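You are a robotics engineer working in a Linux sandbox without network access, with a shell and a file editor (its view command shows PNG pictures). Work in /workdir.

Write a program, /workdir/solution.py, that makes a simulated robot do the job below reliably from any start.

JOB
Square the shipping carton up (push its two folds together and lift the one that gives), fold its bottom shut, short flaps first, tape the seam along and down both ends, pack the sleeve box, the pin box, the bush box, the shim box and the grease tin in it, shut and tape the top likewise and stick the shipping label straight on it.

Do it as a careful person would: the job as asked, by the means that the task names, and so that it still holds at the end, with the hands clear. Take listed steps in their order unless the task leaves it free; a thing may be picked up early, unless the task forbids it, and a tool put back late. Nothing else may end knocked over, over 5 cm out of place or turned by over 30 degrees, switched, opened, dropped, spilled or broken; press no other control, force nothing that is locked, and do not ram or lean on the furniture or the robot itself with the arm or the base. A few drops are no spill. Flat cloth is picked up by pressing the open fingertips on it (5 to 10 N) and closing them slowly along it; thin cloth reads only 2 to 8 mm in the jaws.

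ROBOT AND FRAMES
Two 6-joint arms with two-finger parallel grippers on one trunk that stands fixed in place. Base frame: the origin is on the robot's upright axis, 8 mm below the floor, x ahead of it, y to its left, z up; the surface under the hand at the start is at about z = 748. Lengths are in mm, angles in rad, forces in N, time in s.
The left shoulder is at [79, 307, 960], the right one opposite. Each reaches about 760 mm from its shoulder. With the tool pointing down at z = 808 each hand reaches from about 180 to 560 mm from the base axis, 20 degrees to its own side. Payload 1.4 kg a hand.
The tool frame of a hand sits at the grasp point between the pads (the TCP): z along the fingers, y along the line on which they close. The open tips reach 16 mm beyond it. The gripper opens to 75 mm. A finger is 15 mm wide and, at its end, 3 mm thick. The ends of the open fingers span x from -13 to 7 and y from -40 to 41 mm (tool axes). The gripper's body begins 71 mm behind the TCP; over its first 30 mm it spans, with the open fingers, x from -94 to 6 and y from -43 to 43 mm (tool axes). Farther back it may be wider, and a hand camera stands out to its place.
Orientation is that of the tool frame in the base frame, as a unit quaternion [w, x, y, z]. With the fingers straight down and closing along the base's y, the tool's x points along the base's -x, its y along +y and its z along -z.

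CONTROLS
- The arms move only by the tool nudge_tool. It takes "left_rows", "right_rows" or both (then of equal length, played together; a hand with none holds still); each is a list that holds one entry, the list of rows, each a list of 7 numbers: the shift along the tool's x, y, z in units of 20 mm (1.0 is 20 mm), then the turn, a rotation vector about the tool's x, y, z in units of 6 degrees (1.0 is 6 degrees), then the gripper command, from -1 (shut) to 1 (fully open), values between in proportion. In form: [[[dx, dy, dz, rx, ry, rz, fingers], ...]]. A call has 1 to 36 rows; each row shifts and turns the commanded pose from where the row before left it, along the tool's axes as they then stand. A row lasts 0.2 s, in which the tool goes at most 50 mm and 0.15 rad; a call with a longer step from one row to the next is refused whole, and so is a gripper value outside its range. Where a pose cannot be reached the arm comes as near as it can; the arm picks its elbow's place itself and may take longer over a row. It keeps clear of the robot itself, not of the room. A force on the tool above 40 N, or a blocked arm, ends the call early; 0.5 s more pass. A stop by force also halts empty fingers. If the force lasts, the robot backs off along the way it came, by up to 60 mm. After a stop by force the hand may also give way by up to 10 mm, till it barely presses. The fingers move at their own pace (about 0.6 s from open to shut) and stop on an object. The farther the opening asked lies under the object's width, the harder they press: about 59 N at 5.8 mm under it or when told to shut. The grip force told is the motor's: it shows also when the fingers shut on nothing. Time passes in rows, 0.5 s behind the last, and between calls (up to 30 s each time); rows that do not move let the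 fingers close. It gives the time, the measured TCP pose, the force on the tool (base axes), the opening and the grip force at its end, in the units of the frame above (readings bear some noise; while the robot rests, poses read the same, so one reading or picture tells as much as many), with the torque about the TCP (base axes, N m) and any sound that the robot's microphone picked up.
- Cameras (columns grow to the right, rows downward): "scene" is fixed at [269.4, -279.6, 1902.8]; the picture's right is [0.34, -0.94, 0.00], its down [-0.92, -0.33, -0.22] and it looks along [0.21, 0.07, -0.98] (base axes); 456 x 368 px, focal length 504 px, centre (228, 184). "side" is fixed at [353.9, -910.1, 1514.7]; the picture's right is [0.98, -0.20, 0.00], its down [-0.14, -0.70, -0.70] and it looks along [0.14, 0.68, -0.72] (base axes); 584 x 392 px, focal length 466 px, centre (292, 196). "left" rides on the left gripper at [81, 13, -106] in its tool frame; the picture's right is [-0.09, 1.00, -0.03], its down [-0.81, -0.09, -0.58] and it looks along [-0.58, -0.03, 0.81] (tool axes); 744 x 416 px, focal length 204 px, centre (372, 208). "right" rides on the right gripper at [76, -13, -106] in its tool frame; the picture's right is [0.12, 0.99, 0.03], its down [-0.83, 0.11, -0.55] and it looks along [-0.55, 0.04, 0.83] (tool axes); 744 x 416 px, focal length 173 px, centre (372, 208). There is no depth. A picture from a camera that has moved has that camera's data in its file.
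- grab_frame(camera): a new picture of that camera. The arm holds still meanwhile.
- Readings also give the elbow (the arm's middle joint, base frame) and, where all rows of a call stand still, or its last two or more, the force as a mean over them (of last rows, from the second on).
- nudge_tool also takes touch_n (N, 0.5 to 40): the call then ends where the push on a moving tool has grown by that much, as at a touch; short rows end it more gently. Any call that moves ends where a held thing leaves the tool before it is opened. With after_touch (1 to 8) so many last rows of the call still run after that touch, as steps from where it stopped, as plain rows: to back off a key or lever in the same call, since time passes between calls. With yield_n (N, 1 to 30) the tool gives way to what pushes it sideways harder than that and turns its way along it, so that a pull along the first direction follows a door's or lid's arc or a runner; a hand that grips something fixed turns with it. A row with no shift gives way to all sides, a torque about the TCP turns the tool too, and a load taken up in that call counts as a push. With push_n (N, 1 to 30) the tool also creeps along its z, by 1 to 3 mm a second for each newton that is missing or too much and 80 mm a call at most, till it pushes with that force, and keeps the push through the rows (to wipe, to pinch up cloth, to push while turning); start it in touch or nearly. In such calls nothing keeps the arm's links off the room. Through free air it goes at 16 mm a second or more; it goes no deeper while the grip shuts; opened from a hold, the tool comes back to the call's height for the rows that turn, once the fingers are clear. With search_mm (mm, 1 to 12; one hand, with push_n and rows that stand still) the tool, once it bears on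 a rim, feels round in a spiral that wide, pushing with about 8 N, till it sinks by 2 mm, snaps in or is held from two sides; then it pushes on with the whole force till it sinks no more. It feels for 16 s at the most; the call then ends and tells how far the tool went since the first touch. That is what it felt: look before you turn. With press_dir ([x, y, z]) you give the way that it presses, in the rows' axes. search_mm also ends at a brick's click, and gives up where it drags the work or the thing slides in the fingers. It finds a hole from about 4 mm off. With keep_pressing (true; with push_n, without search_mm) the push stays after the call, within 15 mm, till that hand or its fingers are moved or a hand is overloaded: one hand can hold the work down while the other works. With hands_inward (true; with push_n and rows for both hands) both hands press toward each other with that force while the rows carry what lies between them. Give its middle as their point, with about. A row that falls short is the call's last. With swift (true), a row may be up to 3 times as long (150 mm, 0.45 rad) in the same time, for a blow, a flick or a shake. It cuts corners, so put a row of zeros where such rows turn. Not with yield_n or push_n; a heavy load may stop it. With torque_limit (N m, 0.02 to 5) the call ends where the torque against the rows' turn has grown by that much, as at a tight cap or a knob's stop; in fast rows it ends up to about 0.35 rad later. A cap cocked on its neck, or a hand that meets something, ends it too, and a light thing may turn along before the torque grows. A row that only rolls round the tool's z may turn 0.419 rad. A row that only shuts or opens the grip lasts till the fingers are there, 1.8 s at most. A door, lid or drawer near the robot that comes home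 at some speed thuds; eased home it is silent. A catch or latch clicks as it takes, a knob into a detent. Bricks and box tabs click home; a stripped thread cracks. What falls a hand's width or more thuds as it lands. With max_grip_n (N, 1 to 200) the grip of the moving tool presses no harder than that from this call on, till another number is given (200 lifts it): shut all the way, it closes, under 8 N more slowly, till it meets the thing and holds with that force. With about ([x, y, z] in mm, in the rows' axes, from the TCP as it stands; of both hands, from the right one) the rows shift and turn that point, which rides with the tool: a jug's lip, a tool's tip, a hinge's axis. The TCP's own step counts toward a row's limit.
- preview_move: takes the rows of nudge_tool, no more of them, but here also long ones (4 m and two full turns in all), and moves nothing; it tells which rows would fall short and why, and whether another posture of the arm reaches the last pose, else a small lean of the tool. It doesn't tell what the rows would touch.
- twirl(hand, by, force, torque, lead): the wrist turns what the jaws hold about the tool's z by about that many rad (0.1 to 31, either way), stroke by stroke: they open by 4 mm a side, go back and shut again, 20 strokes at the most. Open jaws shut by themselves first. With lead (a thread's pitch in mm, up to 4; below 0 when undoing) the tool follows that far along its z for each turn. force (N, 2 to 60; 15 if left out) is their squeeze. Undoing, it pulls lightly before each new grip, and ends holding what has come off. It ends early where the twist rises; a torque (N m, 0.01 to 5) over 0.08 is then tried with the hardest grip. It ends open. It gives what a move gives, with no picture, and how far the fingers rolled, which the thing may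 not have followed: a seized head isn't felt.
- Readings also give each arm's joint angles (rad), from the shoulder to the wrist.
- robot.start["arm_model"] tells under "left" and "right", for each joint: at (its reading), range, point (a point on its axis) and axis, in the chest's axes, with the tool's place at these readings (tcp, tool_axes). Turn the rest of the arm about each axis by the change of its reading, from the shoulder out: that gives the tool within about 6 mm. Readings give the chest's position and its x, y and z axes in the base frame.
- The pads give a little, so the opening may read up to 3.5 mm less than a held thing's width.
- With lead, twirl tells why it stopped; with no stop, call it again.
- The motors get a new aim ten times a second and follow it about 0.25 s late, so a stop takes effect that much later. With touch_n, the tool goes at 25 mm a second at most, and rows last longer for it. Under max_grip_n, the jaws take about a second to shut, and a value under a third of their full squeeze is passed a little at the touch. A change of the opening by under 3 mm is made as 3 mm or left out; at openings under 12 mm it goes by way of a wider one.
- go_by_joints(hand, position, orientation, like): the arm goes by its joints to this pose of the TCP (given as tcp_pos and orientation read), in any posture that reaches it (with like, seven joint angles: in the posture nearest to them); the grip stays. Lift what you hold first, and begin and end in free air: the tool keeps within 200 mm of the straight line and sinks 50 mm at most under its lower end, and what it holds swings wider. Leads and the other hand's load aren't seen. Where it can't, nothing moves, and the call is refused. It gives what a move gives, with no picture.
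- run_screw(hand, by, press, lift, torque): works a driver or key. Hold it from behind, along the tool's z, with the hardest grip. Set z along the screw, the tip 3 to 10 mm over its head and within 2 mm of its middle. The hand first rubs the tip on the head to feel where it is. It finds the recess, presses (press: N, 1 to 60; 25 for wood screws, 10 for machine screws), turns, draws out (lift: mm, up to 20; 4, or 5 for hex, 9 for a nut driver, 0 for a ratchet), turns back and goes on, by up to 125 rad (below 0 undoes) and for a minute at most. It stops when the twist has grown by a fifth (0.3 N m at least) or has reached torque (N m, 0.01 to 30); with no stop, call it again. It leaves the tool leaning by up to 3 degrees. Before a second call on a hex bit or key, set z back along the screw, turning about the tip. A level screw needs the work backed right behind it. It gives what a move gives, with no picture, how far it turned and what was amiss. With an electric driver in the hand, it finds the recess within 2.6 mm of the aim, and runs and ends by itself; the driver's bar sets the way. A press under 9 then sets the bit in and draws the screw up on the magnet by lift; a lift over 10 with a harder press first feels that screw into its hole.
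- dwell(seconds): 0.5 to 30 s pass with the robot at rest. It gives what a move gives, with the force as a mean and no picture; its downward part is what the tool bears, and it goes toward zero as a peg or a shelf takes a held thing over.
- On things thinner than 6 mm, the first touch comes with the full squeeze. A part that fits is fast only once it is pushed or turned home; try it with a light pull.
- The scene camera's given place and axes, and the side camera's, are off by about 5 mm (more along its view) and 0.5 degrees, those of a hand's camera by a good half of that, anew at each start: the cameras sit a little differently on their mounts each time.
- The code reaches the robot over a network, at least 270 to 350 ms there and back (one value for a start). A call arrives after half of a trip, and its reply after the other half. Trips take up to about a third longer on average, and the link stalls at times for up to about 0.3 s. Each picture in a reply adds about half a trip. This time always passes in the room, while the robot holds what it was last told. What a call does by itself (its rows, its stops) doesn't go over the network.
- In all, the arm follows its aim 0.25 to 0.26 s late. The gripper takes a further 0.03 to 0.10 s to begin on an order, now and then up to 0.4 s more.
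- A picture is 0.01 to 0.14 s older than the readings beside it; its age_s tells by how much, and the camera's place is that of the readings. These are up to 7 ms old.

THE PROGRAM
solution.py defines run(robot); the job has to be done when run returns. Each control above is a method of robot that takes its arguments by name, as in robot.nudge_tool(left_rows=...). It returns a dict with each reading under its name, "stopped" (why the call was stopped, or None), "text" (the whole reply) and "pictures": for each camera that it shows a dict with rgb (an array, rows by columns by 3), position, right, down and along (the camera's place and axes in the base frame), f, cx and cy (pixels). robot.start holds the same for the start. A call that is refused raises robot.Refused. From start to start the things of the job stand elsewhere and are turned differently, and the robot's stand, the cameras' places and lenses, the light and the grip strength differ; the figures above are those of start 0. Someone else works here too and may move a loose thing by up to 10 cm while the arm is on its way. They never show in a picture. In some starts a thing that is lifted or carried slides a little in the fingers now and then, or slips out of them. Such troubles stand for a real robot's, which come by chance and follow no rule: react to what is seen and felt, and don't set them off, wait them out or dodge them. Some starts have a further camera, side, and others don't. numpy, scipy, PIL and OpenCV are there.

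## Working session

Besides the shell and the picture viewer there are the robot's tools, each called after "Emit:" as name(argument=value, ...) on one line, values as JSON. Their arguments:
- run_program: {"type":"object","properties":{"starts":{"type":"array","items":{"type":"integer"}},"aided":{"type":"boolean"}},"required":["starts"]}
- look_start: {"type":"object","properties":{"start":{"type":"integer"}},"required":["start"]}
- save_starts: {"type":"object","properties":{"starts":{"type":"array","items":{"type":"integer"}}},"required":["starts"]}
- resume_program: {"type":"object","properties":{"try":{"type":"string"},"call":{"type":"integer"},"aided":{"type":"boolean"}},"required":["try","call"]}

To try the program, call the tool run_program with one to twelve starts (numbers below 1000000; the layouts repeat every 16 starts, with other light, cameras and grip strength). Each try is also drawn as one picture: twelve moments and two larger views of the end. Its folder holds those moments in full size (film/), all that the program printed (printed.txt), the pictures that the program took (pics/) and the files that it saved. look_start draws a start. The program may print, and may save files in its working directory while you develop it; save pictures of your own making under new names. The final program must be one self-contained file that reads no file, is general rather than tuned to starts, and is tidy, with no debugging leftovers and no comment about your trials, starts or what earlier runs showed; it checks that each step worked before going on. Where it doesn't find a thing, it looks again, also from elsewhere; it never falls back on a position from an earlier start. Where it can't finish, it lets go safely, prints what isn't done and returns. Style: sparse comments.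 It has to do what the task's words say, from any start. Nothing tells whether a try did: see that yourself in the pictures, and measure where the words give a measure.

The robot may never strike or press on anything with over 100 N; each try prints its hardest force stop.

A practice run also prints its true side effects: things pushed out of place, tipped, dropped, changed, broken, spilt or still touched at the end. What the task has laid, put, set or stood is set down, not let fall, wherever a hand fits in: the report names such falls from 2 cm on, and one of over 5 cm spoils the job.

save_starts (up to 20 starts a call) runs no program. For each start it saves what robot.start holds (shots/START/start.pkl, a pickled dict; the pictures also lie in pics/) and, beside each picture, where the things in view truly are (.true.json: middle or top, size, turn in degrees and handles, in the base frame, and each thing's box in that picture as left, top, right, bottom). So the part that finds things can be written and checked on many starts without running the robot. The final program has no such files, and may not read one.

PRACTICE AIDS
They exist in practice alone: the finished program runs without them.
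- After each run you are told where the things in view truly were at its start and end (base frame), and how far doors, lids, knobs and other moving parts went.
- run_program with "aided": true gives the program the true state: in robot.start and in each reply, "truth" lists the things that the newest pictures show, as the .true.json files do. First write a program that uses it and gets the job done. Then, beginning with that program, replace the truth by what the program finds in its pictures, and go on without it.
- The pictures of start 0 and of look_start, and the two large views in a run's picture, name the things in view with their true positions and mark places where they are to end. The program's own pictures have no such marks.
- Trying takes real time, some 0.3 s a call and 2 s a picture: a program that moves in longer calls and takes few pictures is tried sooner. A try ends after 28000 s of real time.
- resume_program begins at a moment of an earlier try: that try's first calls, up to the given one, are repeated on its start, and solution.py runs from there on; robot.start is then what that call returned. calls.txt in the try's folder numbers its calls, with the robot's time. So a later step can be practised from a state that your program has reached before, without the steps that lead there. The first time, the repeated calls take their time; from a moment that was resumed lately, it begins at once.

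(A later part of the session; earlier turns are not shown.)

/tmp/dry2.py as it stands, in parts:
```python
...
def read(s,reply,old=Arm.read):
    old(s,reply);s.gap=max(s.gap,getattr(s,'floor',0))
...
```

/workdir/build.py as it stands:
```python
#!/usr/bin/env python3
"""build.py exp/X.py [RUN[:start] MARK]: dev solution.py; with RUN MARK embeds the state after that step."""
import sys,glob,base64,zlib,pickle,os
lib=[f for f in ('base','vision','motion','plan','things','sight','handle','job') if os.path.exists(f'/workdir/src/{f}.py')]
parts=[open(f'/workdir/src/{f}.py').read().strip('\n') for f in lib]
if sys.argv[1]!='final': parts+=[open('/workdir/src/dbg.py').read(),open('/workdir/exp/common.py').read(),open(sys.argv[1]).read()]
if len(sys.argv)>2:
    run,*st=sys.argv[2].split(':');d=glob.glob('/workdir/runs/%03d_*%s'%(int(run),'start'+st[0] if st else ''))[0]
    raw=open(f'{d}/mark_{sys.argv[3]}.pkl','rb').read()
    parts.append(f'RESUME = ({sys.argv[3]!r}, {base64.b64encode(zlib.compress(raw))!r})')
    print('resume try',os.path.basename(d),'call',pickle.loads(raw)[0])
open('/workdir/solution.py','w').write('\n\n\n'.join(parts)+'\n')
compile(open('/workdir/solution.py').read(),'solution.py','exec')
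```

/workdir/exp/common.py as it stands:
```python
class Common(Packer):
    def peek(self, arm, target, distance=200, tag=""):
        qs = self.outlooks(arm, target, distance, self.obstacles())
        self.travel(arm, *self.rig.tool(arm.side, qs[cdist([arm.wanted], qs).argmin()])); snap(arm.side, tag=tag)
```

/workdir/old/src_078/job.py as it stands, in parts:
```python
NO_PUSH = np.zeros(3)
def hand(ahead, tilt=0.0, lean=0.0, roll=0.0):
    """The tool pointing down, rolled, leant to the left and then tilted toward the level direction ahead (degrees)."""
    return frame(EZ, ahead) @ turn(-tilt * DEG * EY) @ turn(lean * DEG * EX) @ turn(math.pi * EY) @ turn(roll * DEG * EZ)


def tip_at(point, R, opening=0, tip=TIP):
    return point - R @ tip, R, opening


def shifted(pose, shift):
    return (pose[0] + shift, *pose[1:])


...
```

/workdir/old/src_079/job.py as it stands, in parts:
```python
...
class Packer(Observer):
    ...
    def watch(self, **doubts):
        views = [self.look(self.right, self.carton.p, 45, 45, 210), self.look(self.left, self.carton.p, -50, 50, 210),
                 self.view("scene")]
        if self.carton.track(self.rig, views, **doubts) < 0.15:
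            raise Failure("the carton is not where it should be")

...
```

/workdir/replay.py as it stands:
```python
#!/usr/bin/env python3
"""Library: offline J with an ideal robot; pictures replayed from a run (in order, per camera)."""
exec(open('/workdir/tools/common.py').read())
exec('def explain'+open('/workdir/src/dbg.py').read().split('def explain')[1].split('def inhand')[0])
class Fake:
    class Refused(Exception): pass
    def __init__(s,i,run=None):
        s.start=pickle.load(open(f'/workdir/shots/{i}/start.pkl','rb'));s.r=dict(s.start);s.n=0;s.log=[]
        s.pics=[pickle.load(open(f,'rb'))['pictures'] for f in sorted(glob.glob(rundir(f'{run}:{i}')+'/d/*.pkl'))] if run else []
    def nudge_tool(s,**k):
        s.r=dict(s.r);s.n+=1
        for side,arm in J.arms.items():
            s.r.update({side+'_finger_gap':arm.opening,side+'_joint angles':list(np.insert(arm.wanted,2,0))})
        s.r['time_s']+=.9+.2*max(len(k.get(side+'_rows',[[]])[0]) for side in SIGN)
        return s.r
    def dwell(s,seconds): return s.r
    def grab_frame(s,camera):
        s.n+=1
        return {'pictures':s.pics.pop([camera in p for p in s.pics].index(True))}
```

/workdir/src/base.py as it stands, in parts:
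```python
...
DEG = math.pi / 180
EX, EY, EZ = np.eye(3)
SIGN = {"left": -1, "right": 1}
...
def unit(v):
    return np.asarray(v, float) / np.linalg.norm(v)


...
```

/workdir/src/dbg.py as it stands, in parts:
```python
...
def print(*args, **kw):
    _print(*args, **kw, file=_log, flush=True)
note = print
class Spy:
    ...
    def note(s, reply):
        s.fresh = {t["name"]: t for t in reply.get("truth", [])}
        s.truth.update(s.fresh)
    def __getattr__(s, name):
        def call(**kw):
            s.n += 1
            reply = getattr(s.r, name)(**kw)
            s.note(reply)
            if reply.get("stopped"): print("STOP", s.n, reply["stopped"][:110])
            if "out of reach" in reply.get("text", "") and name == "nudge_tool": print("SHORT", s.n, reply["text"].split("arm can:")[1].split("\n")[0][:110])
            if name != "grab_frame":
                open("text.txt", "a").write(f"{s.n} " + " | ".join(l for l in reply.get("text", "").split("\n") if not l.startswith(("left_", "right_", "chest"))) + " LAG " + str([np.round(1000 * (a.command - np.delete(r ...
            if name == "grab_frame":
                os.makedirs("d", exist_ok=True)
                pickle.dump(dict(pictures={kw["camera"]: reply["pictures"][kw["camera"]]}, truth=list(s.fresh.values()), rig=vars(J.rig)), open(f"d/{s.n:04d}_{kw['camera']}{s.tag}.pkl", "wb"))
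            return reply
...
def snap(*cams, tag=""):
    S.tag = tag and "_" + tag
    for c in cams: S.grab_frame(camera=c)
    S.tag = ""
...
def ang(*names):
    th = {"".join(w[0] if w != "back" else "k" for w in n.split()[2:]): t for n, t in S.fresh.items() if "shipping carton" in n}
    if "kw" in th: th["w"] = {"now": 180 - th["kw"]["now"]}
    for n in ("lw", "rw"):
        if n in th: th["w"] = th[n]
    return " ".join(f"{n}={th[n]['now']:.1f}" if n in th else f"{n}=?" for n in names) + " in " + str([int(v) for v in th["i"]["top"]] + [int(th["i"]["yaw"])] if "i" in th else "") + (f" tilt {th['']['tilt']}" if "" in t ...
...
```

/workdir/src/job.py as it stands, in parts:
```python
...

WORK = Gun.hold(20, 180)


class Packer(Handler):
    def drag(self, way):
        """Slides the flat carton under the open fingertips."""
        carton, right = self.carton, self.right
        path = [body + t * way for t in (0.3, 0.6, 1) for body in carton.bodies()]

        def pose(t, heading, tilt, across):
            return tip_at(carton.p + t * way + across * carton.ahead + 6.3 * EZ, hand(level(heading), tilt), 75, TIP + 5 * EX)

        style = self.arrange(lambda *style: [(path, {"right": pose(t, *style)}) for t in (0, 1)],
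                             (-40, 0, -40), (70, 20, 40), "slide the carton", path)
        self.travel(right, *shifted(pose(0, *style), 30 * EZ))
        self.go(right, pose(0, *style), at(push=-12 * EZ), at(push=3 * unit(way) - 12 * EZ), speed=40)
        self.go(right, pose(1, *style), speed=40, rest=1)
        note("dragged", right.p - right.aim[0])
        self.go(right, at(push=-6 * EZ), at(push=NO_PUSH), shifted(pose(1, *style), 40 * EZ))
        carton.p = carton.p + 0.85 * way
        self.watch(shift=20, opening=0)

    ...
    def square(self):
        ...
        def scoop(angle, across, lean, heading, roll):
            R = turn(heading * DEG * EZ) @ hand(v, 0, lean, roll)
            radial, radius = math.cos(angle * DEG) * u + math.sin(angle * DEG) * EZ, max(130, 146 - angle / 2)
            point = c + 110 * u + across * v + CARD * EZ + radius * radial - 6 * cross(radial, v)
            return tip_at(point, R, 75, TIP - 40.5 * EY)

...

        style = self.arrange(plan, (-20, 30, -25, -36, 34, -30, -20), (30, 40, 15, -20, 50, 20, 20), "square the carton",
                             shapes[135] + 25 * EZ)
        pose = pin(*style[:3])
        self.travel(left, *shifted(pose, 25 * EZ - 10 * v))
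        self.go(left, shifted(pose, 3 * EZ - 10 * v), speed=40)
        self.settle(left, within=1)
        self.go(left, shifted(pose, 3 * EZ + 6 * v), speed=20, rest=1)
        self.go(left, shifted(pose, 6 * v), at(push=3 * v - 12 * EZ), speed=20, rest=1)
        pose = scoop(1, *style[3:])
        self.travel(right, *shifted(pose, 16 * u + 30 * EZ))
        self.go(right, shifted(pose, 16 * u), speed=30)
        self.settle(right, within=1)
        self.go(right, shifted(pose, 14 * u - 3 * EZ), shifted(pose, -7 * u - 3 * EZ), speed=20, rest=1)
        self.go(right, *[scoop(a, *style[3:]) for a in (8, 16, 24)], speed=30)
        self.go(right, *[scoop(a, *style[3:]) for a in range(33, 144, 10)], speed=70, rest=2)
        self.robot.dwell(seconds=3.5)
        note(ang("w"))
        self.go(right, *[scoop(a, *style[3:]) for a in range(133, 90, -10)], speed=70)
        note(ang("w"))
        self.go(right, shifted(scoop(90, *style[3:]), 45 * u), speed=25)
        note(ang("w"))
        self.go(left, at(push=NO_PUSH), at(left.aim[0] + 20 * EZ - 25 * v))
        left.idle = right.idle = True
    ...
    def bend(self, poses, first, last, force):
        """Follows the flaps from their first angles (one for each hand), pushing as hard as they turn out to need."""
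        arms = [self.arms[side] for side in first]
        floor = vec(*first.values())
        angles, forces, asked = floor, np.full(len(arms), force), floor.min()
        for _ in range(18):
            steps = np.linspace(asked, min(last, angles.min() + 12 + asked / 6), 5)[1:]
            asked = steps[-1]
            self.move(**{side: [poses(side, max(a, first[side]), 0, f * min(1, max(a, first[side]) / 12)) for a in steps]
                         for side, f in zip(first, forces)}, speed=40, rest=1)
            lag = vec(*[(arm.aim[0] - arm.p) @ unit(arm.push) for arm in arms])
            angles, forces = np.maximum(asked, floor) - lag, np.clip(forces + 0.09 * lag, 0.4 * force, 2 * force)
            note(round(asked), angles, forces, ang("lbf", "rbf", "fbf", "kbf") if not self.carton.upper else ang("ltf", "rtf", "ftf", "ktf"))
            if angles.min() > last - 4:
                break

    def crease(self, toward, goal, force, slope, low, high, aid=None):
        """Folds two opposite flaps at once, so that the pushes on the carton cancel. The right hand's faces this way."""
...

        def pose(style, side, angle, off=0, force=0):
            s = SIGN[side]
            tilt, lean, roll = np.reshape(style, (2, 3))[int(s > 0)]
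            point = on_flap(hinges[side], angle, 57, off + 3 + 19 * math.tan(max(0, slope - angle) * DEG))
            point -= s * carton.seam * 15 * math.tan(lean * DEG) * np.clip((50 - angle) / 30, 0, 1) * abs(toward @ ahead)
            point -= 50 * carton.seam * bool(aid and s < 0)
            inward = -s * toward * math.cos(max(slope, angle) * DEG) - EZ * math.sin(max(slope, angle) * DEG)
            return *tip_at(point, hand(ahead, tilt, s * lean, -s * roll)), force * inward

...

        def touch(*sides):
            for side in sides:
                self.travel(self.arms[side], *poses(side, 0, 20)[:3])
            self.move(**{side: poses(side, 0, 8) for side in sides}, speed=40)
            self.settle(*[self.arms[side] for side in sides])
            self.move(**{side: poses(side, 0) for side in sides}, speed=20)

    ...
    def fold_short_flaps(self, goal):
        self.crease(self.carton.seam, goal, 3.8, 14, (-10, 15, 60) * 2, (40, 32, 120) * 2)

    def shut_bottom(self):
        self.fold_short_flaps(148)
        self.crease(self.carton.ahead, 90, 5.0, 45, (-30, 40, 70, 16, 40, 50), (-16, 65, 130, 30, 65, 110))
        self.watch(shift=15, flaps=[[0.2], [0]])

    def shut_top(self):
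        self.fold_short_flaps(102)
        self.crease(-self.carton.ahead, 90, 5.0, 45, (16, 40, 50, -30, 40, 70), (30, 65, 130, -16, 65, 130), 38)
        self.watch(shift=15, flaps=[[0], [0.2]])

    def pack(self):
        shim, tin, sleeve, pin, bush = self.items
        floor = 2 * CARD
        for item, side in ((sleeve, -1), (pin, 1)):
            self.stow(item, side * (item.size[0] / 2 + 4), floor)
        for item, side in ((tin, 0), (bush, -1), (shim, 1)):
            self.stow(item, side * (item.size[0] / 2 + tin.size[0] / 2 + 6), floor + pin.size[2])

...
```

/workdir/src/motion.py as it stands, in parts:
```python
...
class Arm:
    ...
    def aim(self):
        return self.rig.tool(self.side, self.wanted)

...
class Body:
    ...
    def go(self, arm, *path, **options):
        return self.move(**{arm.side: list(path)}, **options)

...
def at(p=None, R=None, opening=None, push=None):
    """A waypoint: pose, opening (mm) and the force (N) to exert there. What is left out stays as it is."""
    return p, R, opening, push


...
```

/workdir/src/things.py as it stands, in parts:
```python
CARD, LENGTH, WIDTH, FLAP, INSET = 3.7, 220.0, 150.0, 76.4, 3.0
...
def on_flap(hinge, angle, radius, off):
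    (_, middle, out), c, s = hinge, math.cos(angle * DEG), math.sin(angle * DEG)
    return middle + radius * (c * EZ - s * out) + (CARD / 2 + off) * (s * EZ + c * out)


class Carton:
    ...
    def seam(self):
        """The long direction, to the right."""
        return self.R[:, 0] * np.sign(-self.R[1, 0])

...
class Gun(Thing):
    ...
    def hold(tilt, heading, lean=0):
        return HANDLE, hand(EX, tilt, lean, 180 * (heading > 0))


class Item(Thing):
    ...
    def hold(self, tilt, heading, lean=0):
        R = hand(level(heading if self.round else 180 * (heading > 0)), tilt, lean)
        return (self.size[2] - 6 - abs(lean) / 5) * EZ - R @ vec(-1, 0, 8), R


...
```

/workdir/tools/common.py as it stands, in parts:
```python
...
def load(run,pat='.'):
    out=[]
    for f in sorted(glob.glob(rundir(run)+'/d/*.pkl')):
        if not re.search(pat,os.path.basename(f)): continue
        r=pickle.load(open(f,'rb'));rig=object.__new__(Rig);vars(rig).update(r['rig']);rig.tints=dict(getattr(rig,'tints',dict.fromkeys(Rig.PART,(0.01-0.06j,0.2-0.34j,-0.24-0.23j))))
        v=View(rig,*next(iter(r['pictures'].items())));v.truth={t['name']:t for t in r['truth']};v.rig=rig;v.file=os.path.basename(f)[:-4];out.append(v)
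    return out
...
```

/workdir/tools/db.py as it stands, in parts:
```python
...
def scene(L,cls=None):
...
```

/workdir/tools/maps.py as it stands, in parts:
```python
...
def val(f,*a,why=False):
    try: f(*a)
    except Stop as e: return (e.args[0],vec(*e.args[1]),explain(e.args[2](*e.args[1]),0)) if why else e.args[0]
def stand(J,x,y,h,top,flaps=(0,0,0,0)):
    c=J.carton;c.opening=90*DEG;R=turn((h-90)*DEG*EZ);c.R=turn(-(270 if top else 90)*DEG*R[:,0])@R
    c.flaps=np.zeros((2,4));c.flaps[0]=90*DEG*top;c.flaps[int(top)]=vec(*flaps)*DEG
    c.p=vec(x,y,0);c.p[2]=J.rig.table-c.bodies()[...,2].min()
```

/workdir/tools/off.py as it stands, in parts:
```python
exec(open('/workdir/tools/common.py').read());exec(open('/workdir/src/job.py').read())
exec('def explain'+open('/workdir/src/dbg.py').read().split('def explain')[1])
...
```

```bash
cd /workdir && cat film.py | head -30; cat tx; sed -n 105,132p runs/081_start29/calls.txt | cut -c1-150; ls runs/081_start29/film | head -30; tail -22 runs/081_start29/text.txt | cut -c1-220
```

```text
#!/usr/bin/env python3
"""film.py RUN[:start] i j k...: chosen film frames -> v/m.png"""
import sys,glob,cv2,numpy as np
r,*s=sys.argv[1].split(':');d=glob.glob('/workdir/runs/%03d_*%s'%(int(r),'start'+s[0] if s else ''))[0]
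f=sorted(glob.glob(d+'/film/*.png'));print([x.split('/')[-1] for x in f])
ims=[cv2.imread(f[int(i)]) for i in sys.argv[2:]]
while len(ims)%3 and len(ims)>3: ims.append(0*ims[0])
cv2.imwrite('/workdir/v/m.png',np.vstack([np.hstack(ims[i:i+3]) for i in range(0,len(ims),3)]))
#!/bin/bash
d=$(ls -d /workdir/runs/* | sort -t/ -k4 -n | tail -1); [ -n "$1" ] && d=$(ls -d /workdir/runs/$(printf %03d $1)_*); sed 's/LAG.*//; s/stops so far: [0-9]*//; s/[a-z]* joints allow[^]]*]//g; s/time_s: [0-9.]*//; s/|//g' $d/text.txt | grep '[a-z]' | cut -c1-200 | head -30
105 234.5 s grab_frame
106 236.2 s nudge_tool
107 236.7 s grab_frame
108 247.2 s nudge_tool
109 250.7 s nudge_tool
110 256.9 s nudge_tool
111 258.4 s nudge_tool
112 259.6 s nudge_tool
113 260.9 s nudge_tool
114 262.2 s nudge_tool
115 263.5 s nudge_tool
116 265.6 s nudge_tool
117 267.7 s nudge_tool
118 272.5 s nudge_tool
119 274.8 s nudge_tool
120 276.0 s nudge_tool
121 277.3 s nudge_tool
122 278.6 s nudge_tool
123 279.8 s nudge_tool
124 282.3 s nudge_tool
125 285.5 s nudge_tool
126 291.6 s nudge_tool
127 296.1 s dwell
128 299.0 s nudge_tool
129 302.1 s nudge_tool
130 304.2 s nudge_tool
131 310.1 s nudge_tool
132 310.4 s grab_frame
00_0s.png
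01_24s.png
02_42s.png
03_66s.png
04_88s.png
05_107s.png
06_133s.png
07_163s.png
08_198s.png
09_247s.png
10_275s.png
11_311s.png
110 time_s: 256.9 | left joints allow a turn about the tool's z of: [0.349, -0.524] LAG [[-8, 24, -18, -5, 17, -12], [-1, -10, 16, 3, -9, 8]]
111 time_s: 258.4 | left joints allow a turn about the tool's z of: [0.0, -0.349] LAG [[-8, 32, 0, -9, 12, -12], [-1, -10, 16, 3, -9, 8]]
112 time_s: 259.6 | left joints allow a turn about the tool's z of: [0.175, -0.524] LAG [[-16, 39, -30, 30, 10, -10], [-1, -10, 16, 3, -9, 8]]
113 time_s: 260.9 | left joints allow a turn about the tool's z of: [0.349, -0.524] LAG [[-7, 32, -26, 20, 10, -10], [-1, -10, 16, 3, -9, 8]]
114 time_s: 262.2 | left joints allow a turn about the tool's z of: [0.349, -0.524] LAG [[6, -10, -14, 8, 5, -7], [-1, -10, 16, 3, -9, 8]]
115 time_s: 263.5 | left joints allow a turn about the tool's z of: [0.175, -0.349] LAG [[7, 29, -26, 17, -11, -7], [-1, -10, 16, 3, -9, 8]]
116 time_s: 265.6 | left joints allow a turn about the tool's z of: [0.524, -0.698] LAG [[-10, 42, -46, 25, -10, -10], [-1, -10, 16, 3, -9, 8]]
117 time_s: 267.7 | left joints allow a turn about the tool's z of: [0.175, -2.443] LAG [[-33, 133, -4, 51, -68, 8], [-1, -10, 16, 3, -9, 8]]
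118 time_s: 272.5 | right joints allow a turn about the tool's z of: [2.967, -1.222] LAG [[-33, 130, 5, 44, -68, 10], [0, 16, -23, 27, -19, 11]]
119 time_s: 274.8 | right joints allow a turn about the tool's z of: [2.967, -1.222] LAG [[-33, 130, 5, 44, -68, 10], [-1, 18, 13, -20, -17, 8]]
120 time_s: 276.0 | right joints allow a turn about the tool's z of: [2.967, -1.222] LAG [[-33, 130, 5, 44, -68, 10], [-4, -21, 12, -14, -21, 8]]
121 time_s: 277.3 | right joints allow a turn about the tool's z of: [2.967, -1.222] LAG [[-33, 130, 5, 44, -68, 10], [-6, -18, 1, -10, -25, 3]]
122 time_s: 278.6 | right joints allow a turn about the tool's z of: [2.967, -1.222] LAG [[-33, 130, 5, 44, -68, 10], [-6, 18, -15, -7, -15, 3]]
123 time_s: 279.8 | right joints allow a turn about the tool's z of: [2.967, -1.222] LAG [[-33, 130, 5, 44, -68, 10], [-6, 18, -23, 13, 16, 3]]
124 time_s: 282.3 | right joints allow a turn about the tool's z of: [2.967, -1.222] LAG [[-33, 130, 5, 44, -68, 10], [8, -6, -7, 8, -25, 7]]
125 time_s: 285.5 | right joints allow a turn about the tool's z of: [2.793, -1.222] LAG [[-33, 130, 5, 44, -68, 10], [6, -30, 15, 11, -17, 15]]
126 time_s: 291.6 | right joints allow a turn about the tool's z of: [2.269, -1.92] LAG [[-33, 130, 5, 44, -68, 11], [2, 19, 6, -6, -16, 6]]
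127 time_s: 296.1 LAG [[-33, 130, 5, 44, -68, 11], [2, 19, 6, -6, -16, 6]]
128 time_s: 299.0 | right joints allow a turn about the tool's z of: [2.618, -1.571] LAG [[-33, 130, 5, 44, -68, 11], [-7, 15, 0, 7, 14, -14]]
129 time_s: 302.1 | right joints allow a turn about the tool's z of: [2.793, -1.396] LAG [[-33, 130, 5, 44, -68, 11], [-5, 18, -13, 12, 16, -10]]
130 time_s: 304.2 | left joints allow a turn about the tool's z of: [0.175, -0.175] LAG [[-1, -40, 22, 11, 20, 13], [-5, 18, -11, 9, 12, -8]]
131 time_s: 310.1 | left joints allow a turn about the tool's z of: [1.047, -3.142] LAG [[-4, 26, -16, 9, -8, -6], [-5, 18, -11, 9, 12, -8]]
```

View /workdir/runs/081_start29/film.png

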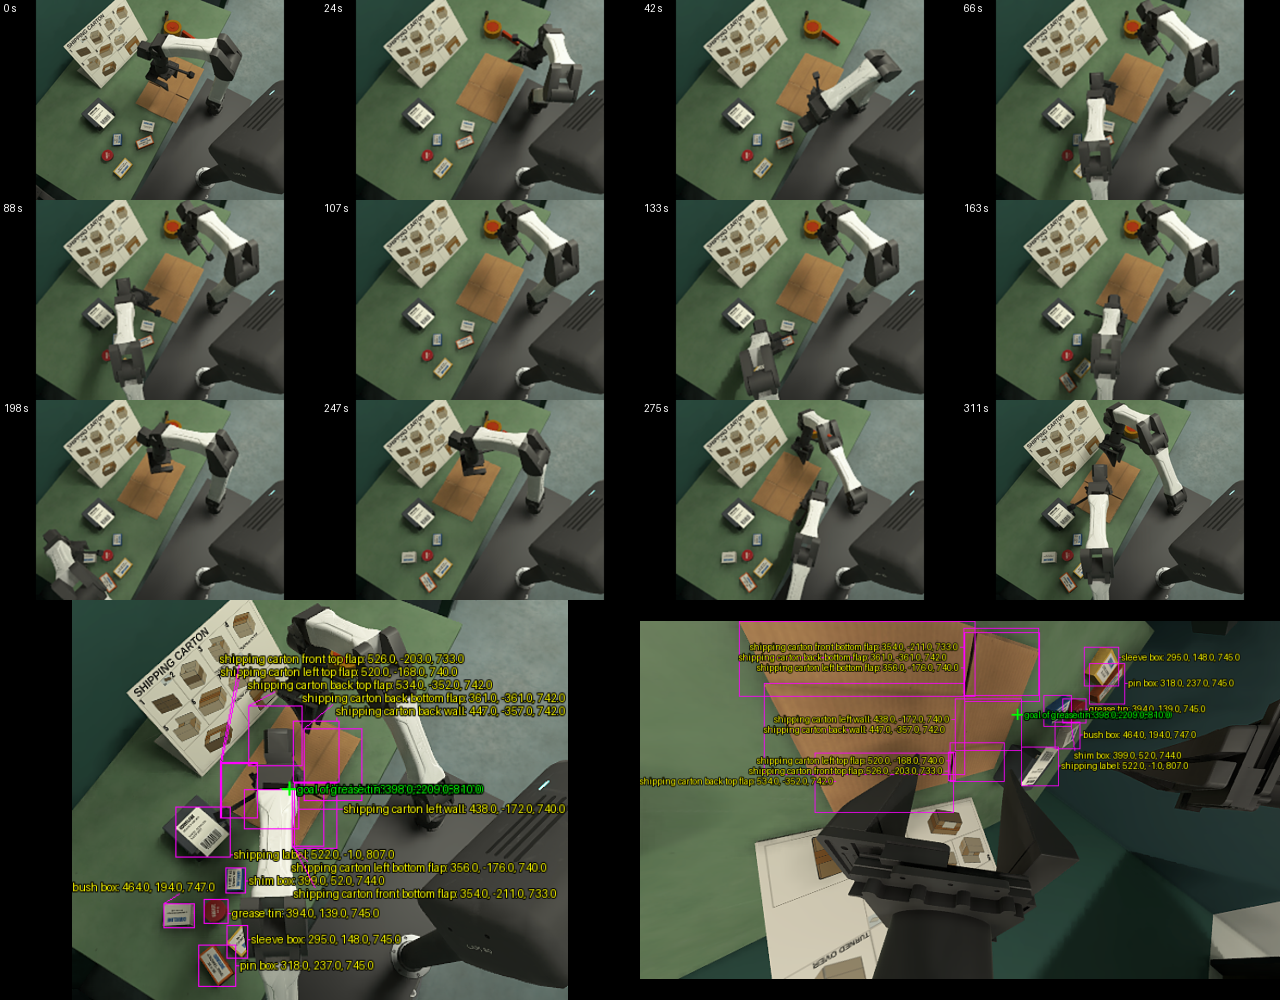

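```bash
cd /workdir && cat tools/common.py | head -70; python3 - <<'E'
import pickle,glob
for f in sorted(glob.glob('/workdir/runs/081_start29/d/*'))[-8:]:
    d=pickle.load(open(f,'rb'))
    print(f[-14:],[(t['centre'],t['yaw']) for t in d['truth'] if t['name']=='shipping carton'])
E
```

```text
exec(open('/workdir/src/base.py').read());exec(open('/workdir/src/motion.py').read());exec(open('/workdir/src/vision.py').read());exec(open('/workdir/src/plan.py').read())
import glob,pickle,sys,json,time,os
np.set_printoptions(precision=1,suppress=True,linewidth=200)
exec('T=3.7\n'+'def frame_of'+open('/workdir/tools/fit0.py').read().split('def frame_of')[1].split('if __name__')[0])
note=print
class Bot: pass
def start(i):
    b=Bot();b.last=pickle.load(open(f'/workdir/shots/{i}/start.pkl','rb'));b.joints=lambda s:np.delete(vec(*b.last[s+'_joint angles']),2)
    b.truth=list({t['name']:t for f in glob.glob(f'/workdir/shots/{i}/pics/*.true.json') for t in json.load(open(f))['things']}.values())
    return b
def overlay(views,bodies,out='/workdir/v/m.png',cols=2,sc=1):
    ims=[]
    for v in views:
        o=cv2.resize(np.clip(v.rgb[:,:,::-1],0,255).astype(np.uint8),None,fx=sc,fy=sc)
        m=outline(v,bodies)
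        for x in v.project(between(np.vstack(bodies),m)): cv2.circle(o,tuple(np.round((x+.5)*sc-.5).astype(int)),1,(255,0,0),-1)
        ims.append(o)
    h=max(i.shape[0] for i in ims);w=max(i.shape[1] for i in ims)
    ims=[np.pad(i,((0,h-i.shape[0]),(0,w-i.shape[1]),(0,0))) for i in ims]
    while len(ims)%cols: ims.append(np.zeros_like(ims[0]))
    cv2.imwrite(out,np.vstack([np.hstack(ims[i:i+cols]) for i in range(0,len(ims),cols)]))
import re
for _f in ('things','sight','handle','job'):
    if os.path.exists(f'/workdir/src/{_f}.py'): exec(open(f'/workdir/src/{_f}.py').read())
def rundir(run):
    run=str(run)
    return sorted(glob.glob('/workdir/runs/*'),key=lambda s:int(os.path.basename(s).split('_')[0]))[-1] if run=='last' else glob.glob('/workdir/runs/%03d_*%s'%(int(run.split(':')[0]),'start'+run.split(':')[1] if ':' in run else ''))[0]
def load(run,pat='.'):
    out=[]
    for f in sorted(glob.glob(rundir(run)+'/d/*.pkl')):
        if not re.search(pat,os.path.basename(f)): continue
        r=pickle.load(open(f,'rb'));rig=object.__new__(Rig);vars(rig).update(r['rig']);rig.tints=dict(getattr(rig,'tints',dict.fromkeys(Rig.PART,(0.01-0.06j,0.2-0.34j,-0.24-0.23j))))
        v=View(rig,*next(iter(r['pictures'].items())));v.truth={t['name']:t for t in r['truth']};v.rig=rig;v.file=os.path.basename(f)[:-4];out.append(v)
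    return out
def tile(ims,cols,out='/workdir/v/m.png',gamma=0.7):
    ims=[(255*(np.clip(i[:,:,::-1],0,255)/255)**gamma).astype(np.uint8) for i in ims]
    h=max(i.shape[0] for i in ims);w=max(i.shape[1] for i in ims)
    ims=[np.pad(i,((0,h-i.shape[0]),(0,w-i.shape[1]),(0,0))) for i in ims]
    while len(ims)%cols: ims.append(np.zeros_like(ims[0]))
    cv2.imwrite(out,np.vstack([np.hstack(ims[i:i+cols]) for i in range(0,len(ims),cols)]))
def ortho(v,o,R,x0,x1,y0,y1,sc,grid=20):
    X,Y=np.meshgrid(np.arange(x0,x1,1/sc),np.arange(y1,y0,-1/sc))
    im=v.sample(v.project(o+X[...,None]*R[:,0]+Y[...,None]*R[:,1])).astype(np.uint8)
    for x in range(-400,400,grid):
        for y in range(-400,400,grid): cv2.circle(im,(int((x-x0)*sc),int((y1-y)*sc)),2 if x%100==0 and y%100==0 else 1,(255,255,255) if x%100==0 or y==0 else (0,0,255),-1)
    return im
def unpack(o, memo):
    if isinstance(o, dict) and "__cls__" in o:
        if id(o) not in memo:
            memo[id(o)] = x = object.__new__(globals().get(o["__cls__"],Bot))
            vars(x).update({k: unpack(v, memo) for k, v in o.items() if k != "__cls__"})
        return memo[id(o)]
    if isinstance(o, dict): return {k: unpack(v, memo) for k, v in o.items()}
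    if isinstance(o, (list, tuple)): return type(o)(unpack(v, memo) for v in o)
    return o
def state(run,mark):
    n,truth,d=pickle.load(open(f'{rundir(run)}/mark_{mark}.pkl','rb'));return n,truth,unpack(d,{})

def paint(v):
    im=np.zeros(v.rgb.shape)
    for bit,c in ((ROOM,(0,70,70)),(DARK,(60,0,60)),(TABLE,(0,150,0)),(BROWN,(130,80,30)),(PALE,(255,255,255)),(YELLOW,(255,255,0)),(ORANGE,(255,130,0)),(RED,(255,0,0)),(BLUE,(0,0,255))): im[v.colours&bit>0]=c
    im[v.colours&(ORANGE|RED)==ORANGE|RED]=(255,0,255);im[v.colours&(ORANGE|YELLOW)==ORANGE|YELLOW]=(0,255,255)
    return im
def true_flat(T):
    t = T["shipping carton inside"];u = turn(t["yaw"] * DEG * EZ) @ EX
    return vec(*t["top"]) + 42 * np.cross(EZ, u) - 78.7 * EZ, t["yaw"]
def gauge(J,T):
    """errors of J's things against the truth, after a rigid fit"""
    names={'label':'shipping label','tape gun':'red tape gun'}
    P=[(t,T[names.get(t.name,t.name)]) for t in J.standing if t is not J.carton and names.get(t.name,t.name) in T]
/0069_left.pkl [([320.0, -278.0, 733.0], -86.0)]
0089_right.pkl [([418.0, -241.0, 733.0], -86.0)]
/0091_left.pkl [([418.0, -241.0, 733.0], -86.0)]
0097_right.pkl [([435.0, -219.0, 733.0], -85.0)]
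/0099_left.pkl [([435.0, -219.0, 733.0], -85.0)]
0105_right.pkl [([436.0, -219.0, 733.0], -85.0)]
/0107_left.pkl [([436.0, -219.0, 733.0], -85.0)]
/0132_left.pkl [([440.0, -207.0, 733.0], -87.0)]
```

```bash
cd /workdir && ./lg 80 | grep -A12 "^fold the flaps" | sed -n 9,20p | cut -c1-200; ./lg 80 | grep -n "fold the\|hold the" | cut -c1-200; cat tools/maps.py; cat tools/db.py | head -60
```

```text
148 [148.4 153.2] [2. 3.] lbf=149.1 rbf=150.5 fbf=-1.5 kbf=? in [483, -174, 914, -82] tilt 90
fold the flaps [-21.7  51.1 126.6  27.3  58.1  76.9] 0.57 0.57 1l ball[88, -14, -120]@[378, -53, 986] | 0.57 3 arms | 0.59 3l J3
12 [15.2 15.7] [4.7 4.7] lbf=89.4 rbf=89.7 fbf=13.8 kbf=17.4 in [478, -173, 914, -82] tilt 90
29 [28.3 35.4] [4.8 4.1] lbf=89.4 rbf=89.7 fbf=23.7 kbf=33.8 in [478, -173, 914, -83] tilt 90
45 [39.1 38.7] [5.3 4.7] lbf=89.4 rbf=89.7 fbf=31.1 kbf=41.3 in [487, -173, 914, -91] tilt 90
58 [44.1 48. ] [6.6 5.6] lbf=89.4 rbf=89.7 fbf=34.0 kbf=48.0 in [487, -173, 914, -91] tilt 90
66 [57.4 61.3] [7.4 6. ] lbf=89.4 rbf=89.7 fbf=48.1 kbf=61.4 in [487, -172, 914, -91] tilt 90
80 [92.4 82.6] [6.3 5.8] lbf=89.7 rbf=89.7 fbf=90.0 kbf=82.8 in [486, -172, 914, -91] tilt 90
90 [92.1 90.1] [6.1 5.8] lbf=90.0 rbf=90.0 fbf=90.3 kbf=90.3 in [486, -172, 914, -91] tilt 90
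track [ 472.8 -179.4  872.5] [ 1.2 -0.7 -9.3] [87.6 51.  87.1 52.5 87.3  0.5  0.  -1.3 -1. ] 0.57
== shut_bottom call 127 t 327
move the carton [76.  41.6 15.4 46.9 37.4  5.8  0. ] 1.0 
29:fold the flaps [15.4 27.8 82.2 14.4 24.8 69.5] 0.26 0.26 0l ball[-4, 12, -44]@[453, -79, 927] | 0.26 2 arms | 0.31 0r ball[-4, -12, -44]@[486, -279, 927]
38:fold the flaps [-21.7  51.1 126.6  27.3  58.1  76.9] 0.57 0.57 1l ball[88, -14, -120]@[378, -53, 986] | 0.57 3 arms | 0.59 3l J3
206:fold the flaps [11.4 25.  86.  10.  32.  79.9] 0.85 
213:fold the flaps [ 16.1  51.1  99.4 -16.   40.  108.7] 0.3 0.30 2r J4 | 0.31 0r J6 | 0.35 3r J4
214:hold the short flaps down [-52.6  -1.6 -15.   -7.5] 0.31 0.31 3 arms | 0.34 0r ball[-65, -34, -81]@[412, -240, 849] | 0.40 1r ball[-65, 34, -81]@[478, -238, 907]
exec(open('/workdir/tools/db.py').read())
class Stop(Exception): pass
note=lambda *a: 0
class P(Packer):
    targets=(.5,.1);skip=0
    def arrange(s,plan,low,high,*a,**k):
        f=s.search(plan,low,high,s.fixtures(),s.targets)
        if s.skip: s.skip-=1;return f[1:]
        raise Stop(f[0],f[1:],plan)
    def fixtures(s): return list(s.bench.bodies())
def val(f,*a,why=False):
    try: f(*a)
    except Stop as e: return (e.args[0],vec(*e.args[1]),explain(e.args[2](*e.args[1]),0)) if why else e.args[0]
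def stand(J,x,y,h,top,flaps=(0,0,0,0)):
    c=J.carton;c.opening=90*DEG;R=turn((h-90)*DEG*EZ);c.R=turn(-(270 if top else 90)*DEG*R[:,0])@R
    c.flaps=np.zeros((2,4));c.flaps[0]=90*DEG*top;c.flaps[int(top)]=vec(*flaps)*DEG
    c.p=vec(x,y,0);c.p[2]=J.rig.table-c.bodies()[...,2].min()
exec(open('/workdir/replay.py').read())
DB=pickle.load(open('/workdir/v/db.pkl','rb'))
def scene(L,cls=None):
    global J
    J=(cls or Packer)(Fake(L));d=DB[L%16];J.rig.state[-1]=d['table']
    J.carton=Carton(*copy.deepcopy(d['carton']));J.standing=[J.carton]
    for t in [J.bench,J.leaflet,J.label,J.gun]+J.items:
        t.p,t.R,t.scale=copy.deepcopy(d['things'][t.name]);J.standing.append(t)
    for a in J.arms.values():
        s=SIGN[a.side];a.wanted=a.command=a.joints=J.rig.posture(a.side,vec(270,-430*s,1000),turn(-0.45*s*EZ)@turn(2.9*EY));a.opening=0;a.idle=True
    return J
def plot(J,title='',sc=.3,extra=()):
    im=np.full((int(1000*sc),int(1500*sc),3),255,np.uint8)
    f=lambda P:np.c_[(600-P[:,1])*sc,(1050-P[:,0])*sc].astype(np.int32)
    col={'table':(200,230,200),'leaflet':(180,180,180),'label':(60,60,60),'tape gun':(255,0,0),'shim box':(0,0,255),'grease tin':(200,0,60),'sleeve box':(230,200,0),'pin box':(255,130,0),'bush box':(130,130,200)}
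    for t in sorted(J.standing,key=lambda t:t is not J.bench):
        for b in t.bodies(): cv2.fillConvexPoly(im,cv2.convexHull(f(b)),col.get(getattr(t,'name',0),(150,100,40)))
    for P,c in extra:
        for p in f(np.atleast_2d(P)): cv2.circle(im,tuple(p),2,c,-1)
    for y in (300,-300): cv2.circle(im,tuple(f(np.array([[60,y]]))[0]),5,(0,0,0),-1)
    cv2.putText(im,str(title),(5,20),0,.6,(0,0,0),1)
    return im
```

```bash
cd /workdir
python3 - <<'E'
s=open('src/job.py').read()
a=s.index("        def pose(style, side, angle, off=0, force=0):");b=s.index("        def touch(*sides):")
s=s[:a]+'''        def plough(style, side):
            """The tool's axes, and its leading finger edge as inward + i upward and along the seam."""
            s = SIGN[side]
            tilt, lean, roll = np.reshape(style[1:], (2, 3))[int(s > 0)]
            R = hand(ahead, tilt, s * lean, -s * roll)
            edge = min(FINGER_RIDGES @ R.T, key=lambda edge: math.atan2(edge[2], -s * edge @ toward))
            return R, edge @ (1j * EZ - s * toward), edge @ carton.seam

        def pose(style, side, angle, off=0, force=0):
            s, (R, edge, along), tilt = SIGN[side], plough(style, side), max(0, slope - angle) * DEG
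            point = on_flap(hinges[side], angle, FLAP - 19 * math.cos(tilt), 19 * math.sin(tilt))
            point += (s * style[0] * min(1, 0.4 + angle / 80) - 19 * along / abs(edge) * (slope > 30)) * carton.seam
            point -= 30 * carton.seam * bool(aid and s < 0)
            inward = -s * toward * math.cos(max(slope, angle) * DEG) - EZ * math.sin(max(slope, angle) * DEG)
            return *tip_at(point - (off + 3) * inward, R), force * inward

        def plan(*style):
            yield 1 - style[0] / 80
            for side in SIGN if slope > 30 else ():
                yield 1.1 - abs(90 - np.angle(plough(style, side)[1], deg=True) - slope) / 15
            for blocks, angle, off in ((rest, goal, 0), (whole, 0, 20), (rest, 0.6 * goal - 15, 20), (rest, 30, 0), (rest, 55, 0)):
                yield blocks, {side: pose(style, side, angle, off) for side in SIGN}

'''+s[b:]
s=s.replace("(-10, 15, 60) * 2, (40, 32, 120) * 2)","(0, *(-10, 15, 60) * 2), (0, *(40, 32, 120) * 2))")
s=s.replace("90, 5.0, 45, (-30, 40, 70, 16, 40, 50), (-16, 65, 130, 30, 65, 110))","90, 6.0, 58, (0, -35, 20, -30, 10, 10, 50), (40, 10, 65, 130, 55, 65, 170))")
s=s.replace("90, 5.0, 45, (16, 40, 50, -30, 40, 70), (30, 65, 130, -16, 65, 130), 38)","90, 6.0, 58, (0, 10, 20, 50, -35, 10, -30), (40, 55, 65, 170, 10, 65, 130), 38)")
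s=s.replace('''WORK = Gun.hold(20, 180)
''','''WORK = Gun.hold(20, 180)
FINGER_RIDGES = np.array([(x, y, -40) for x in (0, -35) for y in (-9, 9)])
''')
open('src/job.py','w').write(s)
E
cat > /tmp/t.py <<'E'
exec(open('/workdir/tools/maps.py').read())
J=scene(6,P);J.targets=(.7,.6,.5)
for x,y,h in ((420,-185,6),(457,-148,1.4),(472,-179,8),(440,-220,6)):
    stand(J,x,y,h,0,(0,88,0,88))
    print(x,y,'bottom',*val(J.crease,J.carton.ahead,90,6,58,(0, -35, 20, -30, 10, 10, 50), (40, 10, 65, 130, 55, 65, 170),why=True))
    print(x,y,'swap',*val(J.crease,-J.carton.ahead,90,6,58,(0, 10, 20, 50, -35, 10, -30), (40, 55, 65, 170, 10, 65, 130),why=True))
    stand(J,x,y,h,1,(0,60,0,60))
    print(x,y,'top',*val(J.crease,-J.carton.ahead,90,6,58,(0, 10, 20, 50, -35, 10, -30), (40, 55, 65, 170, 10, 65, 130),38,why=True))
E
OMP_NUM_THREADS=1 python3 /tmp/t.py
```

```text
420 -185 bottom 0.7277066128847842 [ 21.8 -35.   62.2 123.9  41.3  52.7  54.8] 0.73 0 value | 0.76 1 value | 0.78 3l ball[88, 14, -120]@[438, -37, 897]
420 -185 swap 0.7797198519235962 [ 17.6  30.3  55.9 111.7   6.5  41.2 -23.3] 0.78 0 value | 0.84 3 arms | 0.86 4r J4
420 -185 top 0.9102120748333786 [  0.   37.1  49.6 110.6  -8.8  26.2 -28.8] 0.91 5r J4 | 0.95 1 value | 0.95 4r J4
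457 -148 bottom 0.7277066128847842 [ 21.8 -35.   62.2 123.9  41.3  52.7  54.8] 0.73 0 value | 0.76 1 value | 0.78 3l ball[88, 14, -120]@[487, -2, 897]
457 -148 swap 0.8264965264689301 [ 13.9  27.5  60.9 114.9   2.7  55.4  14.6] 0.83 0 value | 0.86 3 arms | 0.90 1 value
457 -148 top 0.9171273629914394 [  6.6  41.5  39.2 103.5 -13.1  65.   45. ] 0.92 0 value | 0.97 2 value | 0.97 4r ball[-4, -34, -81]@[385, -236, 948]
472 -179 bottom 0.7277066128847842 [ 21.8 -35.   62.2 123.9  41.3  52.7  54.8] 0.73 0 value | 0.76 1 value | 0.78 3l ball[88, 14, -120]@[485, -30, 897]
472 -179 swap 0.7002828129832538 [ 24.   47.3  55.7  54.3  10.   42.9 -30. ] 0.70 0 value | 0.77 4l J3 | 0.80 1 value
472 -179 top 0.9028463049370428 [  7.8  40.   40.  101.4   3.3  42.5 -15.9] 0.90 0 value | 1.03 1 value | 1.10 2 value
440 -220 bottom 0.7320702355132573 [ 21.4 -35.   61.1 120.2  41.2  52.6  50. ] 0.73 0 value | 0.79 3r ball[88, 14, -120]@[401, -370, 910] | 0.80 1 value
440 -220 swap 0.6790096679080653 [ 24.6  48.4  60.1  50.   10.   42.  -30. ] 0.68 4r J4 | 0.69 0 value | 0.70 4l J3
440 -220 top 0.9006815674483264 [  7.9  34.9  42.8 107.1   2.4  38.5 -21.2] 0.90 0 value | 0.93 1 value | 0.96 2 value
```

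```bash
cd /workdir && python3 - <<'E'
s=open('src/job.py').read()
a=s.index("    def shut_bottom(self):");b=s.index("    def pack(self):")
s=s[:a]+'''    def fold_long_flaps(self, aid=None):
        self.crease(-self.carton.ahead, 90, 6.0, 58, (0, 10, 20, 50, -35, 10, -30), (40, 55, 65, 130, 10, 65, 50), aid)

    def shut_bottom(self):
        self.fold_short_flaps(148)
        self.fold_long_flaps()
        self.watch(shift=15, flaps=[[0.2], [0]])

    def shut_top(self):
        self.fold_short_flaps(102)
        self.fold_long_flaps(38)
        self.watch(shift=15, flaps=[[0], [0.2]])

'''+s[b:]
s=s.replace('''        self.go(right, pose(0, *style), at(push=-12 * EZ), at(push=3 * unit(way) - 12 * EZ), speed=40)
        self.go(right, pose(1, *style), speed=40, rest=1)
        note("dragged", right.p - right.aim[0])
        self.go(right, at(push=-6 * EZ), at(push=NO_PUSH), shifted(pose(1, *style), 40 * EZ))
        carton.p = carton.p + 0.85 * way
''','''        self.go(right, pose(0, *style), at(push=-12 * EZ), at(push=5 * unit(way) - 12 * EZ), speed=40)
        end = pose(1, *style)
        for _ in range(3):
            self.go(right, at(right.aim[0] + (end[0] - right.p) * (1, 1, 0)), speed=40, rest=1)
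            note("dragged", right.p - end[0])
        self.go(right, (*end, -12 * EZ), at(push=NO_PUSH), shifted(end, 40 * EZ))
        carton.p = carton.p + way
''')
open('src/job.py','w').write(s)
s=open('src/dbg.py').read()
s=s.replace('''            if name == "grab_frame":
''','''                pickle.dump((s.n, {k: (np.delete(reply[k + "_joint angles"], 2), a.wanted, a.push, reply[k + "_finger_gap"]) for k, a in J.arms.items() if k + "_joint angles" in reply}, s.fresh), open("trace.pkl", "ab"))
            if name == "grab_frame":
''')
open('src/dbg.py','w').write(s)
E
cat > exp/c1.py <<'E'
class Job(Common):
    def shorts(self): self.fold_short_flaps(148)
    def longs(self):
        self.fold_long_flaps(); self.watch(shift=15, flaps=[[0.2], [0]])
STEPS = "stand_up shorts longs".split()
E
./build.py exp/c1.py 81:24 stand_up
```

```text
resume try 081_start24 call 123
```

Emit:
resume_program(try="081_start24", call=123, aided=true)

```text
start 24: the program ran to its end; ended at 375 s after 40 calls; force stops 0; side effects: none; picture: runs/082_start24/film.png
truly, at the start (base frame, mm): shipping carton middle [528.0, -103.0, 745.0], turned -105.0 degrees; sleeve box middle [582.0, 61.0, 757.0], turned 64.0 degrees; shipping carton inside top [488.0, -92.0, 822.0], turned -105.0 degrees; pin box middle [452.0, 152.0, 757.0], turned 93.0 degrees; bush box middle [462.0, 59.0, 759.0], turned -179.0 degrees; shim box middle [529.0, 276.0, 756.0], turned 32.0 degrees; grease tin middle [654.0, 263.0, 759.0], turned 18.0 degrees; shipping label middle [732.0, 102.0, 819.0], turned -60.0 degrees; shipping carton back bottom flap middle [406.0, -226.0, 754.0], turned to 0.0 degrees (shut 90.0, open 0.0); shipping carton front bottom flap middle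 [445.0, -81.0, 745.0], turned to 0.0 degrees (shut 90.0, open 0.0); shipping carton left bottom flap middle [458.0, -48.0, 752.0], turned to 0.0 degrees (shut 90.0, open 0.0); shipping carton back wall middle [490.0, -248.0, 754.0], turned to 178.0 degrees (shut 90.0, open 0.0); shipping carton left wall middle [538.0, -69.0, 752.0], turned to 2.0 degrees (shut 90.0, open 0.0); shipping carton back top flap middle [573.0, -271.0, 754.0], turned to 0.0 degrees (shut 90.0, open 0.0); shipping carton front top flap middle [612.0, -126.0, 745.0], turned to 0.0 degrees (shut 90.0, open 0.0); shipping carton left top flap middle [617.0, -91.0, 752.0], turned to 0.0 degrees (shut 90.0, open 0.0)
truly, at the end (base frame, mm): shipping carton middle [367.0, -151.0, 867.0], turned -88.0 degrees; sleeve box middle [400.0, 258.0, 757.0], turned 88.0 degrees; shipping carton inside top [444.0, -149.0, 910.0], turned -88.0 degrees; pin box middle [452.0, 152.0, 757.0], turned 93.0 degrees; bush box middle [580.0, 207.0, 759.0], turned 134.0 degrees; shim box middle [529.0, 276.0, 756.0], turned 32.0 degrees; grease tin middle [654.0, 263.0, 759.0], turned 18.0 degrees; shipping label middle [732.0, 102.0, 819.0], turned -60.0 degrees; shipping carton front bottom flap middle [397.0, -150.0, 939.0], turned to 52.3 degrees (shut 90.0, open 0.0); shipping carton right bottom flap middle [445.0, -222.0, 913.0], turned to 87.4 degrees (shut 90.0, open 0.0); shipping carton back bottom flap middle [492.0, -147.0, 941.0], turned to 48.9 degrees (shut 90.0, open 0.0); shipping carton left bottom flap middle [442.0, -75.0, 912.0], turned to 89.3 degrees (shut 90.0, open 0.0); shipping carton right wall middle [447.0, -260.0, 867.0], turned to 90.2 degrees (shut 90.0, open 0.0); shipping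 carton left wall middle [441.0, -37.0, 867.0], turned to 90.2 degrees (shut 90.0, open 0.0); shipping carton back wall middle [520.0, -146.0, 867.0], turned to 89.8 degrees (shut 90.0, open 0.0); shipping carton right top flap middle [447.0, -260.0, 785.0], turned to -0.0 degrees (shut 90.0, open 0.0)
truly, parts that move: shipping carton back bottom flap turns from 90 (shut) to 0 (open) degrees: 0 at the start, -1.8 to 83.7 on the way, 48.9 at the end; shipping carton front bottom flap turns from 90 (shut) to 0 (open) degrees: 0 at the start, -1.3 to 90.1 on the way, 52.3 at the end; shipping carton left bottom flap turns from 90 (shut) to 0 (open) degrees: 0 at the start, 0 to 149.4 on the way, 89.3 at the end; shipping carton back wall turns from 90 (shut) to 0 (open) degrees: 178 at the start, 45 to 178 on the way, 89.8 at the end; shipping carton left wall turns from 90 (shut) to 0 (open) degrees: 2 at the start, 2 to 135 on the way, 90.2 at the end; shipping carton back top flap turns from 90 (shut) to 0 (open) degrees: 0 at the start, 0 to 1.9 on the way, 1.9 at the end; shipping carton front top flap turns from 90 (shut) to 0 (open) degrees: 0 at the start, -0.5 to 1.5 on the way, -0.5 at the end; shipping carton left top flap turns from 90 (shut) to 0 (open) degrees: 0 at the start, 0 to 0.4 on the way, 0.4 at the end
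```

```bash
cd /workdir && ./lg | cut -c1-200
```

```text
#### 082_start24
fold the flaps [ 0.  12.2 25.7 84.2 12.4 22.6 83.4] 0.58 0.58 1l ball[-4, 12, -44]@[448, -51, 923] | 0.67 3l J3 | 0.71 3 arms
12 [11.8 13.8] [3.8 3.6] lbf=13.8 rbf=14.7 fbf=-0.0 kbf=1.0 in [442, -146, 910, -89] tilt 90
26 [25.3 24.6] [3.9 3.7] lbf=25.6 rbf=24.9 fbf=-0.0 kbf=1.0 in [442, -146, 910, -89] tilt 90
41 [38.7 40. ] [4.1 3.8] lbf=37.7 rbf=38.3 fbf=-0.0 kbf=0.7 in [442, -146, 910, -89] tilt 90
58 [58.7 58.7] [4.  3.7] lbf=54.3 rbf=54.9 fbf=-0.3 kbf=-0.3 in [442, -146, 910, -89] tilt 90
80 [80.7 82.1] [3.9 3.6] lbf=75.3 rbf=76.8 fbf=-1.3 kbf=-1.7 in [443, -146, 910, -89] tilt 90
106 [114.2 113.4] [3.2 2.9] lbf=113.5 rbf=113.3 fbf=-1.3 kbf=-1.5 in [443, -146, 910, -89] tilt 90
143 [150.8 145.4] [2.5 2.7] lbf=149.4 rbf=144.0 fbf=-1.3 kbf=? in [443, -146, 910, -89] tilt 90
== shorts call 141 t 322
fold the flaps [ 18.4  28.9  59.5 113.1   2.5  39.9 -14.6] 0.77 
12 [19.  17.1] [5.4 5.5] lbf=89.3 rbf=86.7 fbf=15.0 kbf=13.4 in [443, -147, 910, -89] tilt 90
31 [40.3 34.5] [4.5 5.2] lbf=89.3 rbf=87.4 fbf=32.4 kbf=34.0 in [443, -147, 910, -89] tilt 90
52 [62.8 56.9] [3.5 4.8] lbf=89.2 rbf=87.5 fbf=55.3 kbf=55.9 in [442, -149, 910, -89] tilt 90
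77 [68.7 77.4] [4.3 4.8] lbf=89.2 rbf=88.8 fbf=74.8 kbf=63.0 in [443, -149, 910, -88] tilt 90
90 [85.8 94.2] [4.7 4.4] lbf=89.7 rbf=89.7 fbf=90.0 kbf=79.8 in [444, -149, 910, -88] tilt 90
90 [87.4 94.2] [4.9 4. ] lbf=89.7 rbf=89.7 fbf=90.0 kbf=81.0 in [444, -149, 910, -88] tilt 90
track [ 450.4 -148.7  868.3] [-0.3  1.3 -0.4] [90.6 52.  85.  48.4 87.8  1.5 -0.3 -0.4  0.9] 0.73
== longs call 163 t 374
```

```bash
cd /workdir && python3 - <<'E'
s=open('src/job.py').read()
s=s.replace("90, 6.0, 58, (0, 10","90, 5.2, 58, (0, 10").replace("for _ in range(18):","for _ in range(13):").replace("if angles.min() > last - 4:","if asked == last and angles.min() > last - 3:")
s=s.replace("self.fold_short_flaps(148)","self.fold_short_flaps(150)")
s=s.replace('''        self.go(left, shifted(pose, 6 * v), at(push=3 * v - 12 * EZ), speed=20, rest=1)
''','''        note("pin0", (left.p - pose[0]) @ carton.R)
        self.go(left, shifted(pose, 6 * v), at(push=3 * v - 12 * EZ), speed=20, rest=1)
        note("pin", (left.p - pose[0]) @ carton.R, ang("w")); snap("left", tag="pin")
''').replace('''        self.go(right, shifted(pose, 14 * u - 3 * EZ), shifted(pose, -7 * u - 3 * EZ), speed=20, rest=1)
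        self.go(right, *[scoop(a, *style[3:]) for a in (8, 16, 24)], speed=30)
''','''        note("scoop0", (right.p - pose[0]) @ carton.R, ang("w")); snap("right", tag="scoop")
        self.go(right, shifted(pose, 14 * u - 3 * EZ), shifted(pose, -7 * u - 3 * EZ), speed=20, rest=1)
        note("scoop1", (right.p - pose[0]) @ carton.R, ang("w")); snap("right", tag="scoop")
        self.go(right, *[scoop(a, *style[3:]) for a in (8, 16, 24)], speed=30)
        note("scoop2", (right.p - right.aim[0]) @ carton.R, ang("w")); snap("right", tag="scoop")
''')
open('src/job.py','w').write(s)
E
cat > exp/c2.py <<'E'
class Job(Common):
    pass
STEPS = "lay_out align square".split()
E
./build.py exp/c2.py 81:29 align
```

```text
resume try 081_start29 call 107
```

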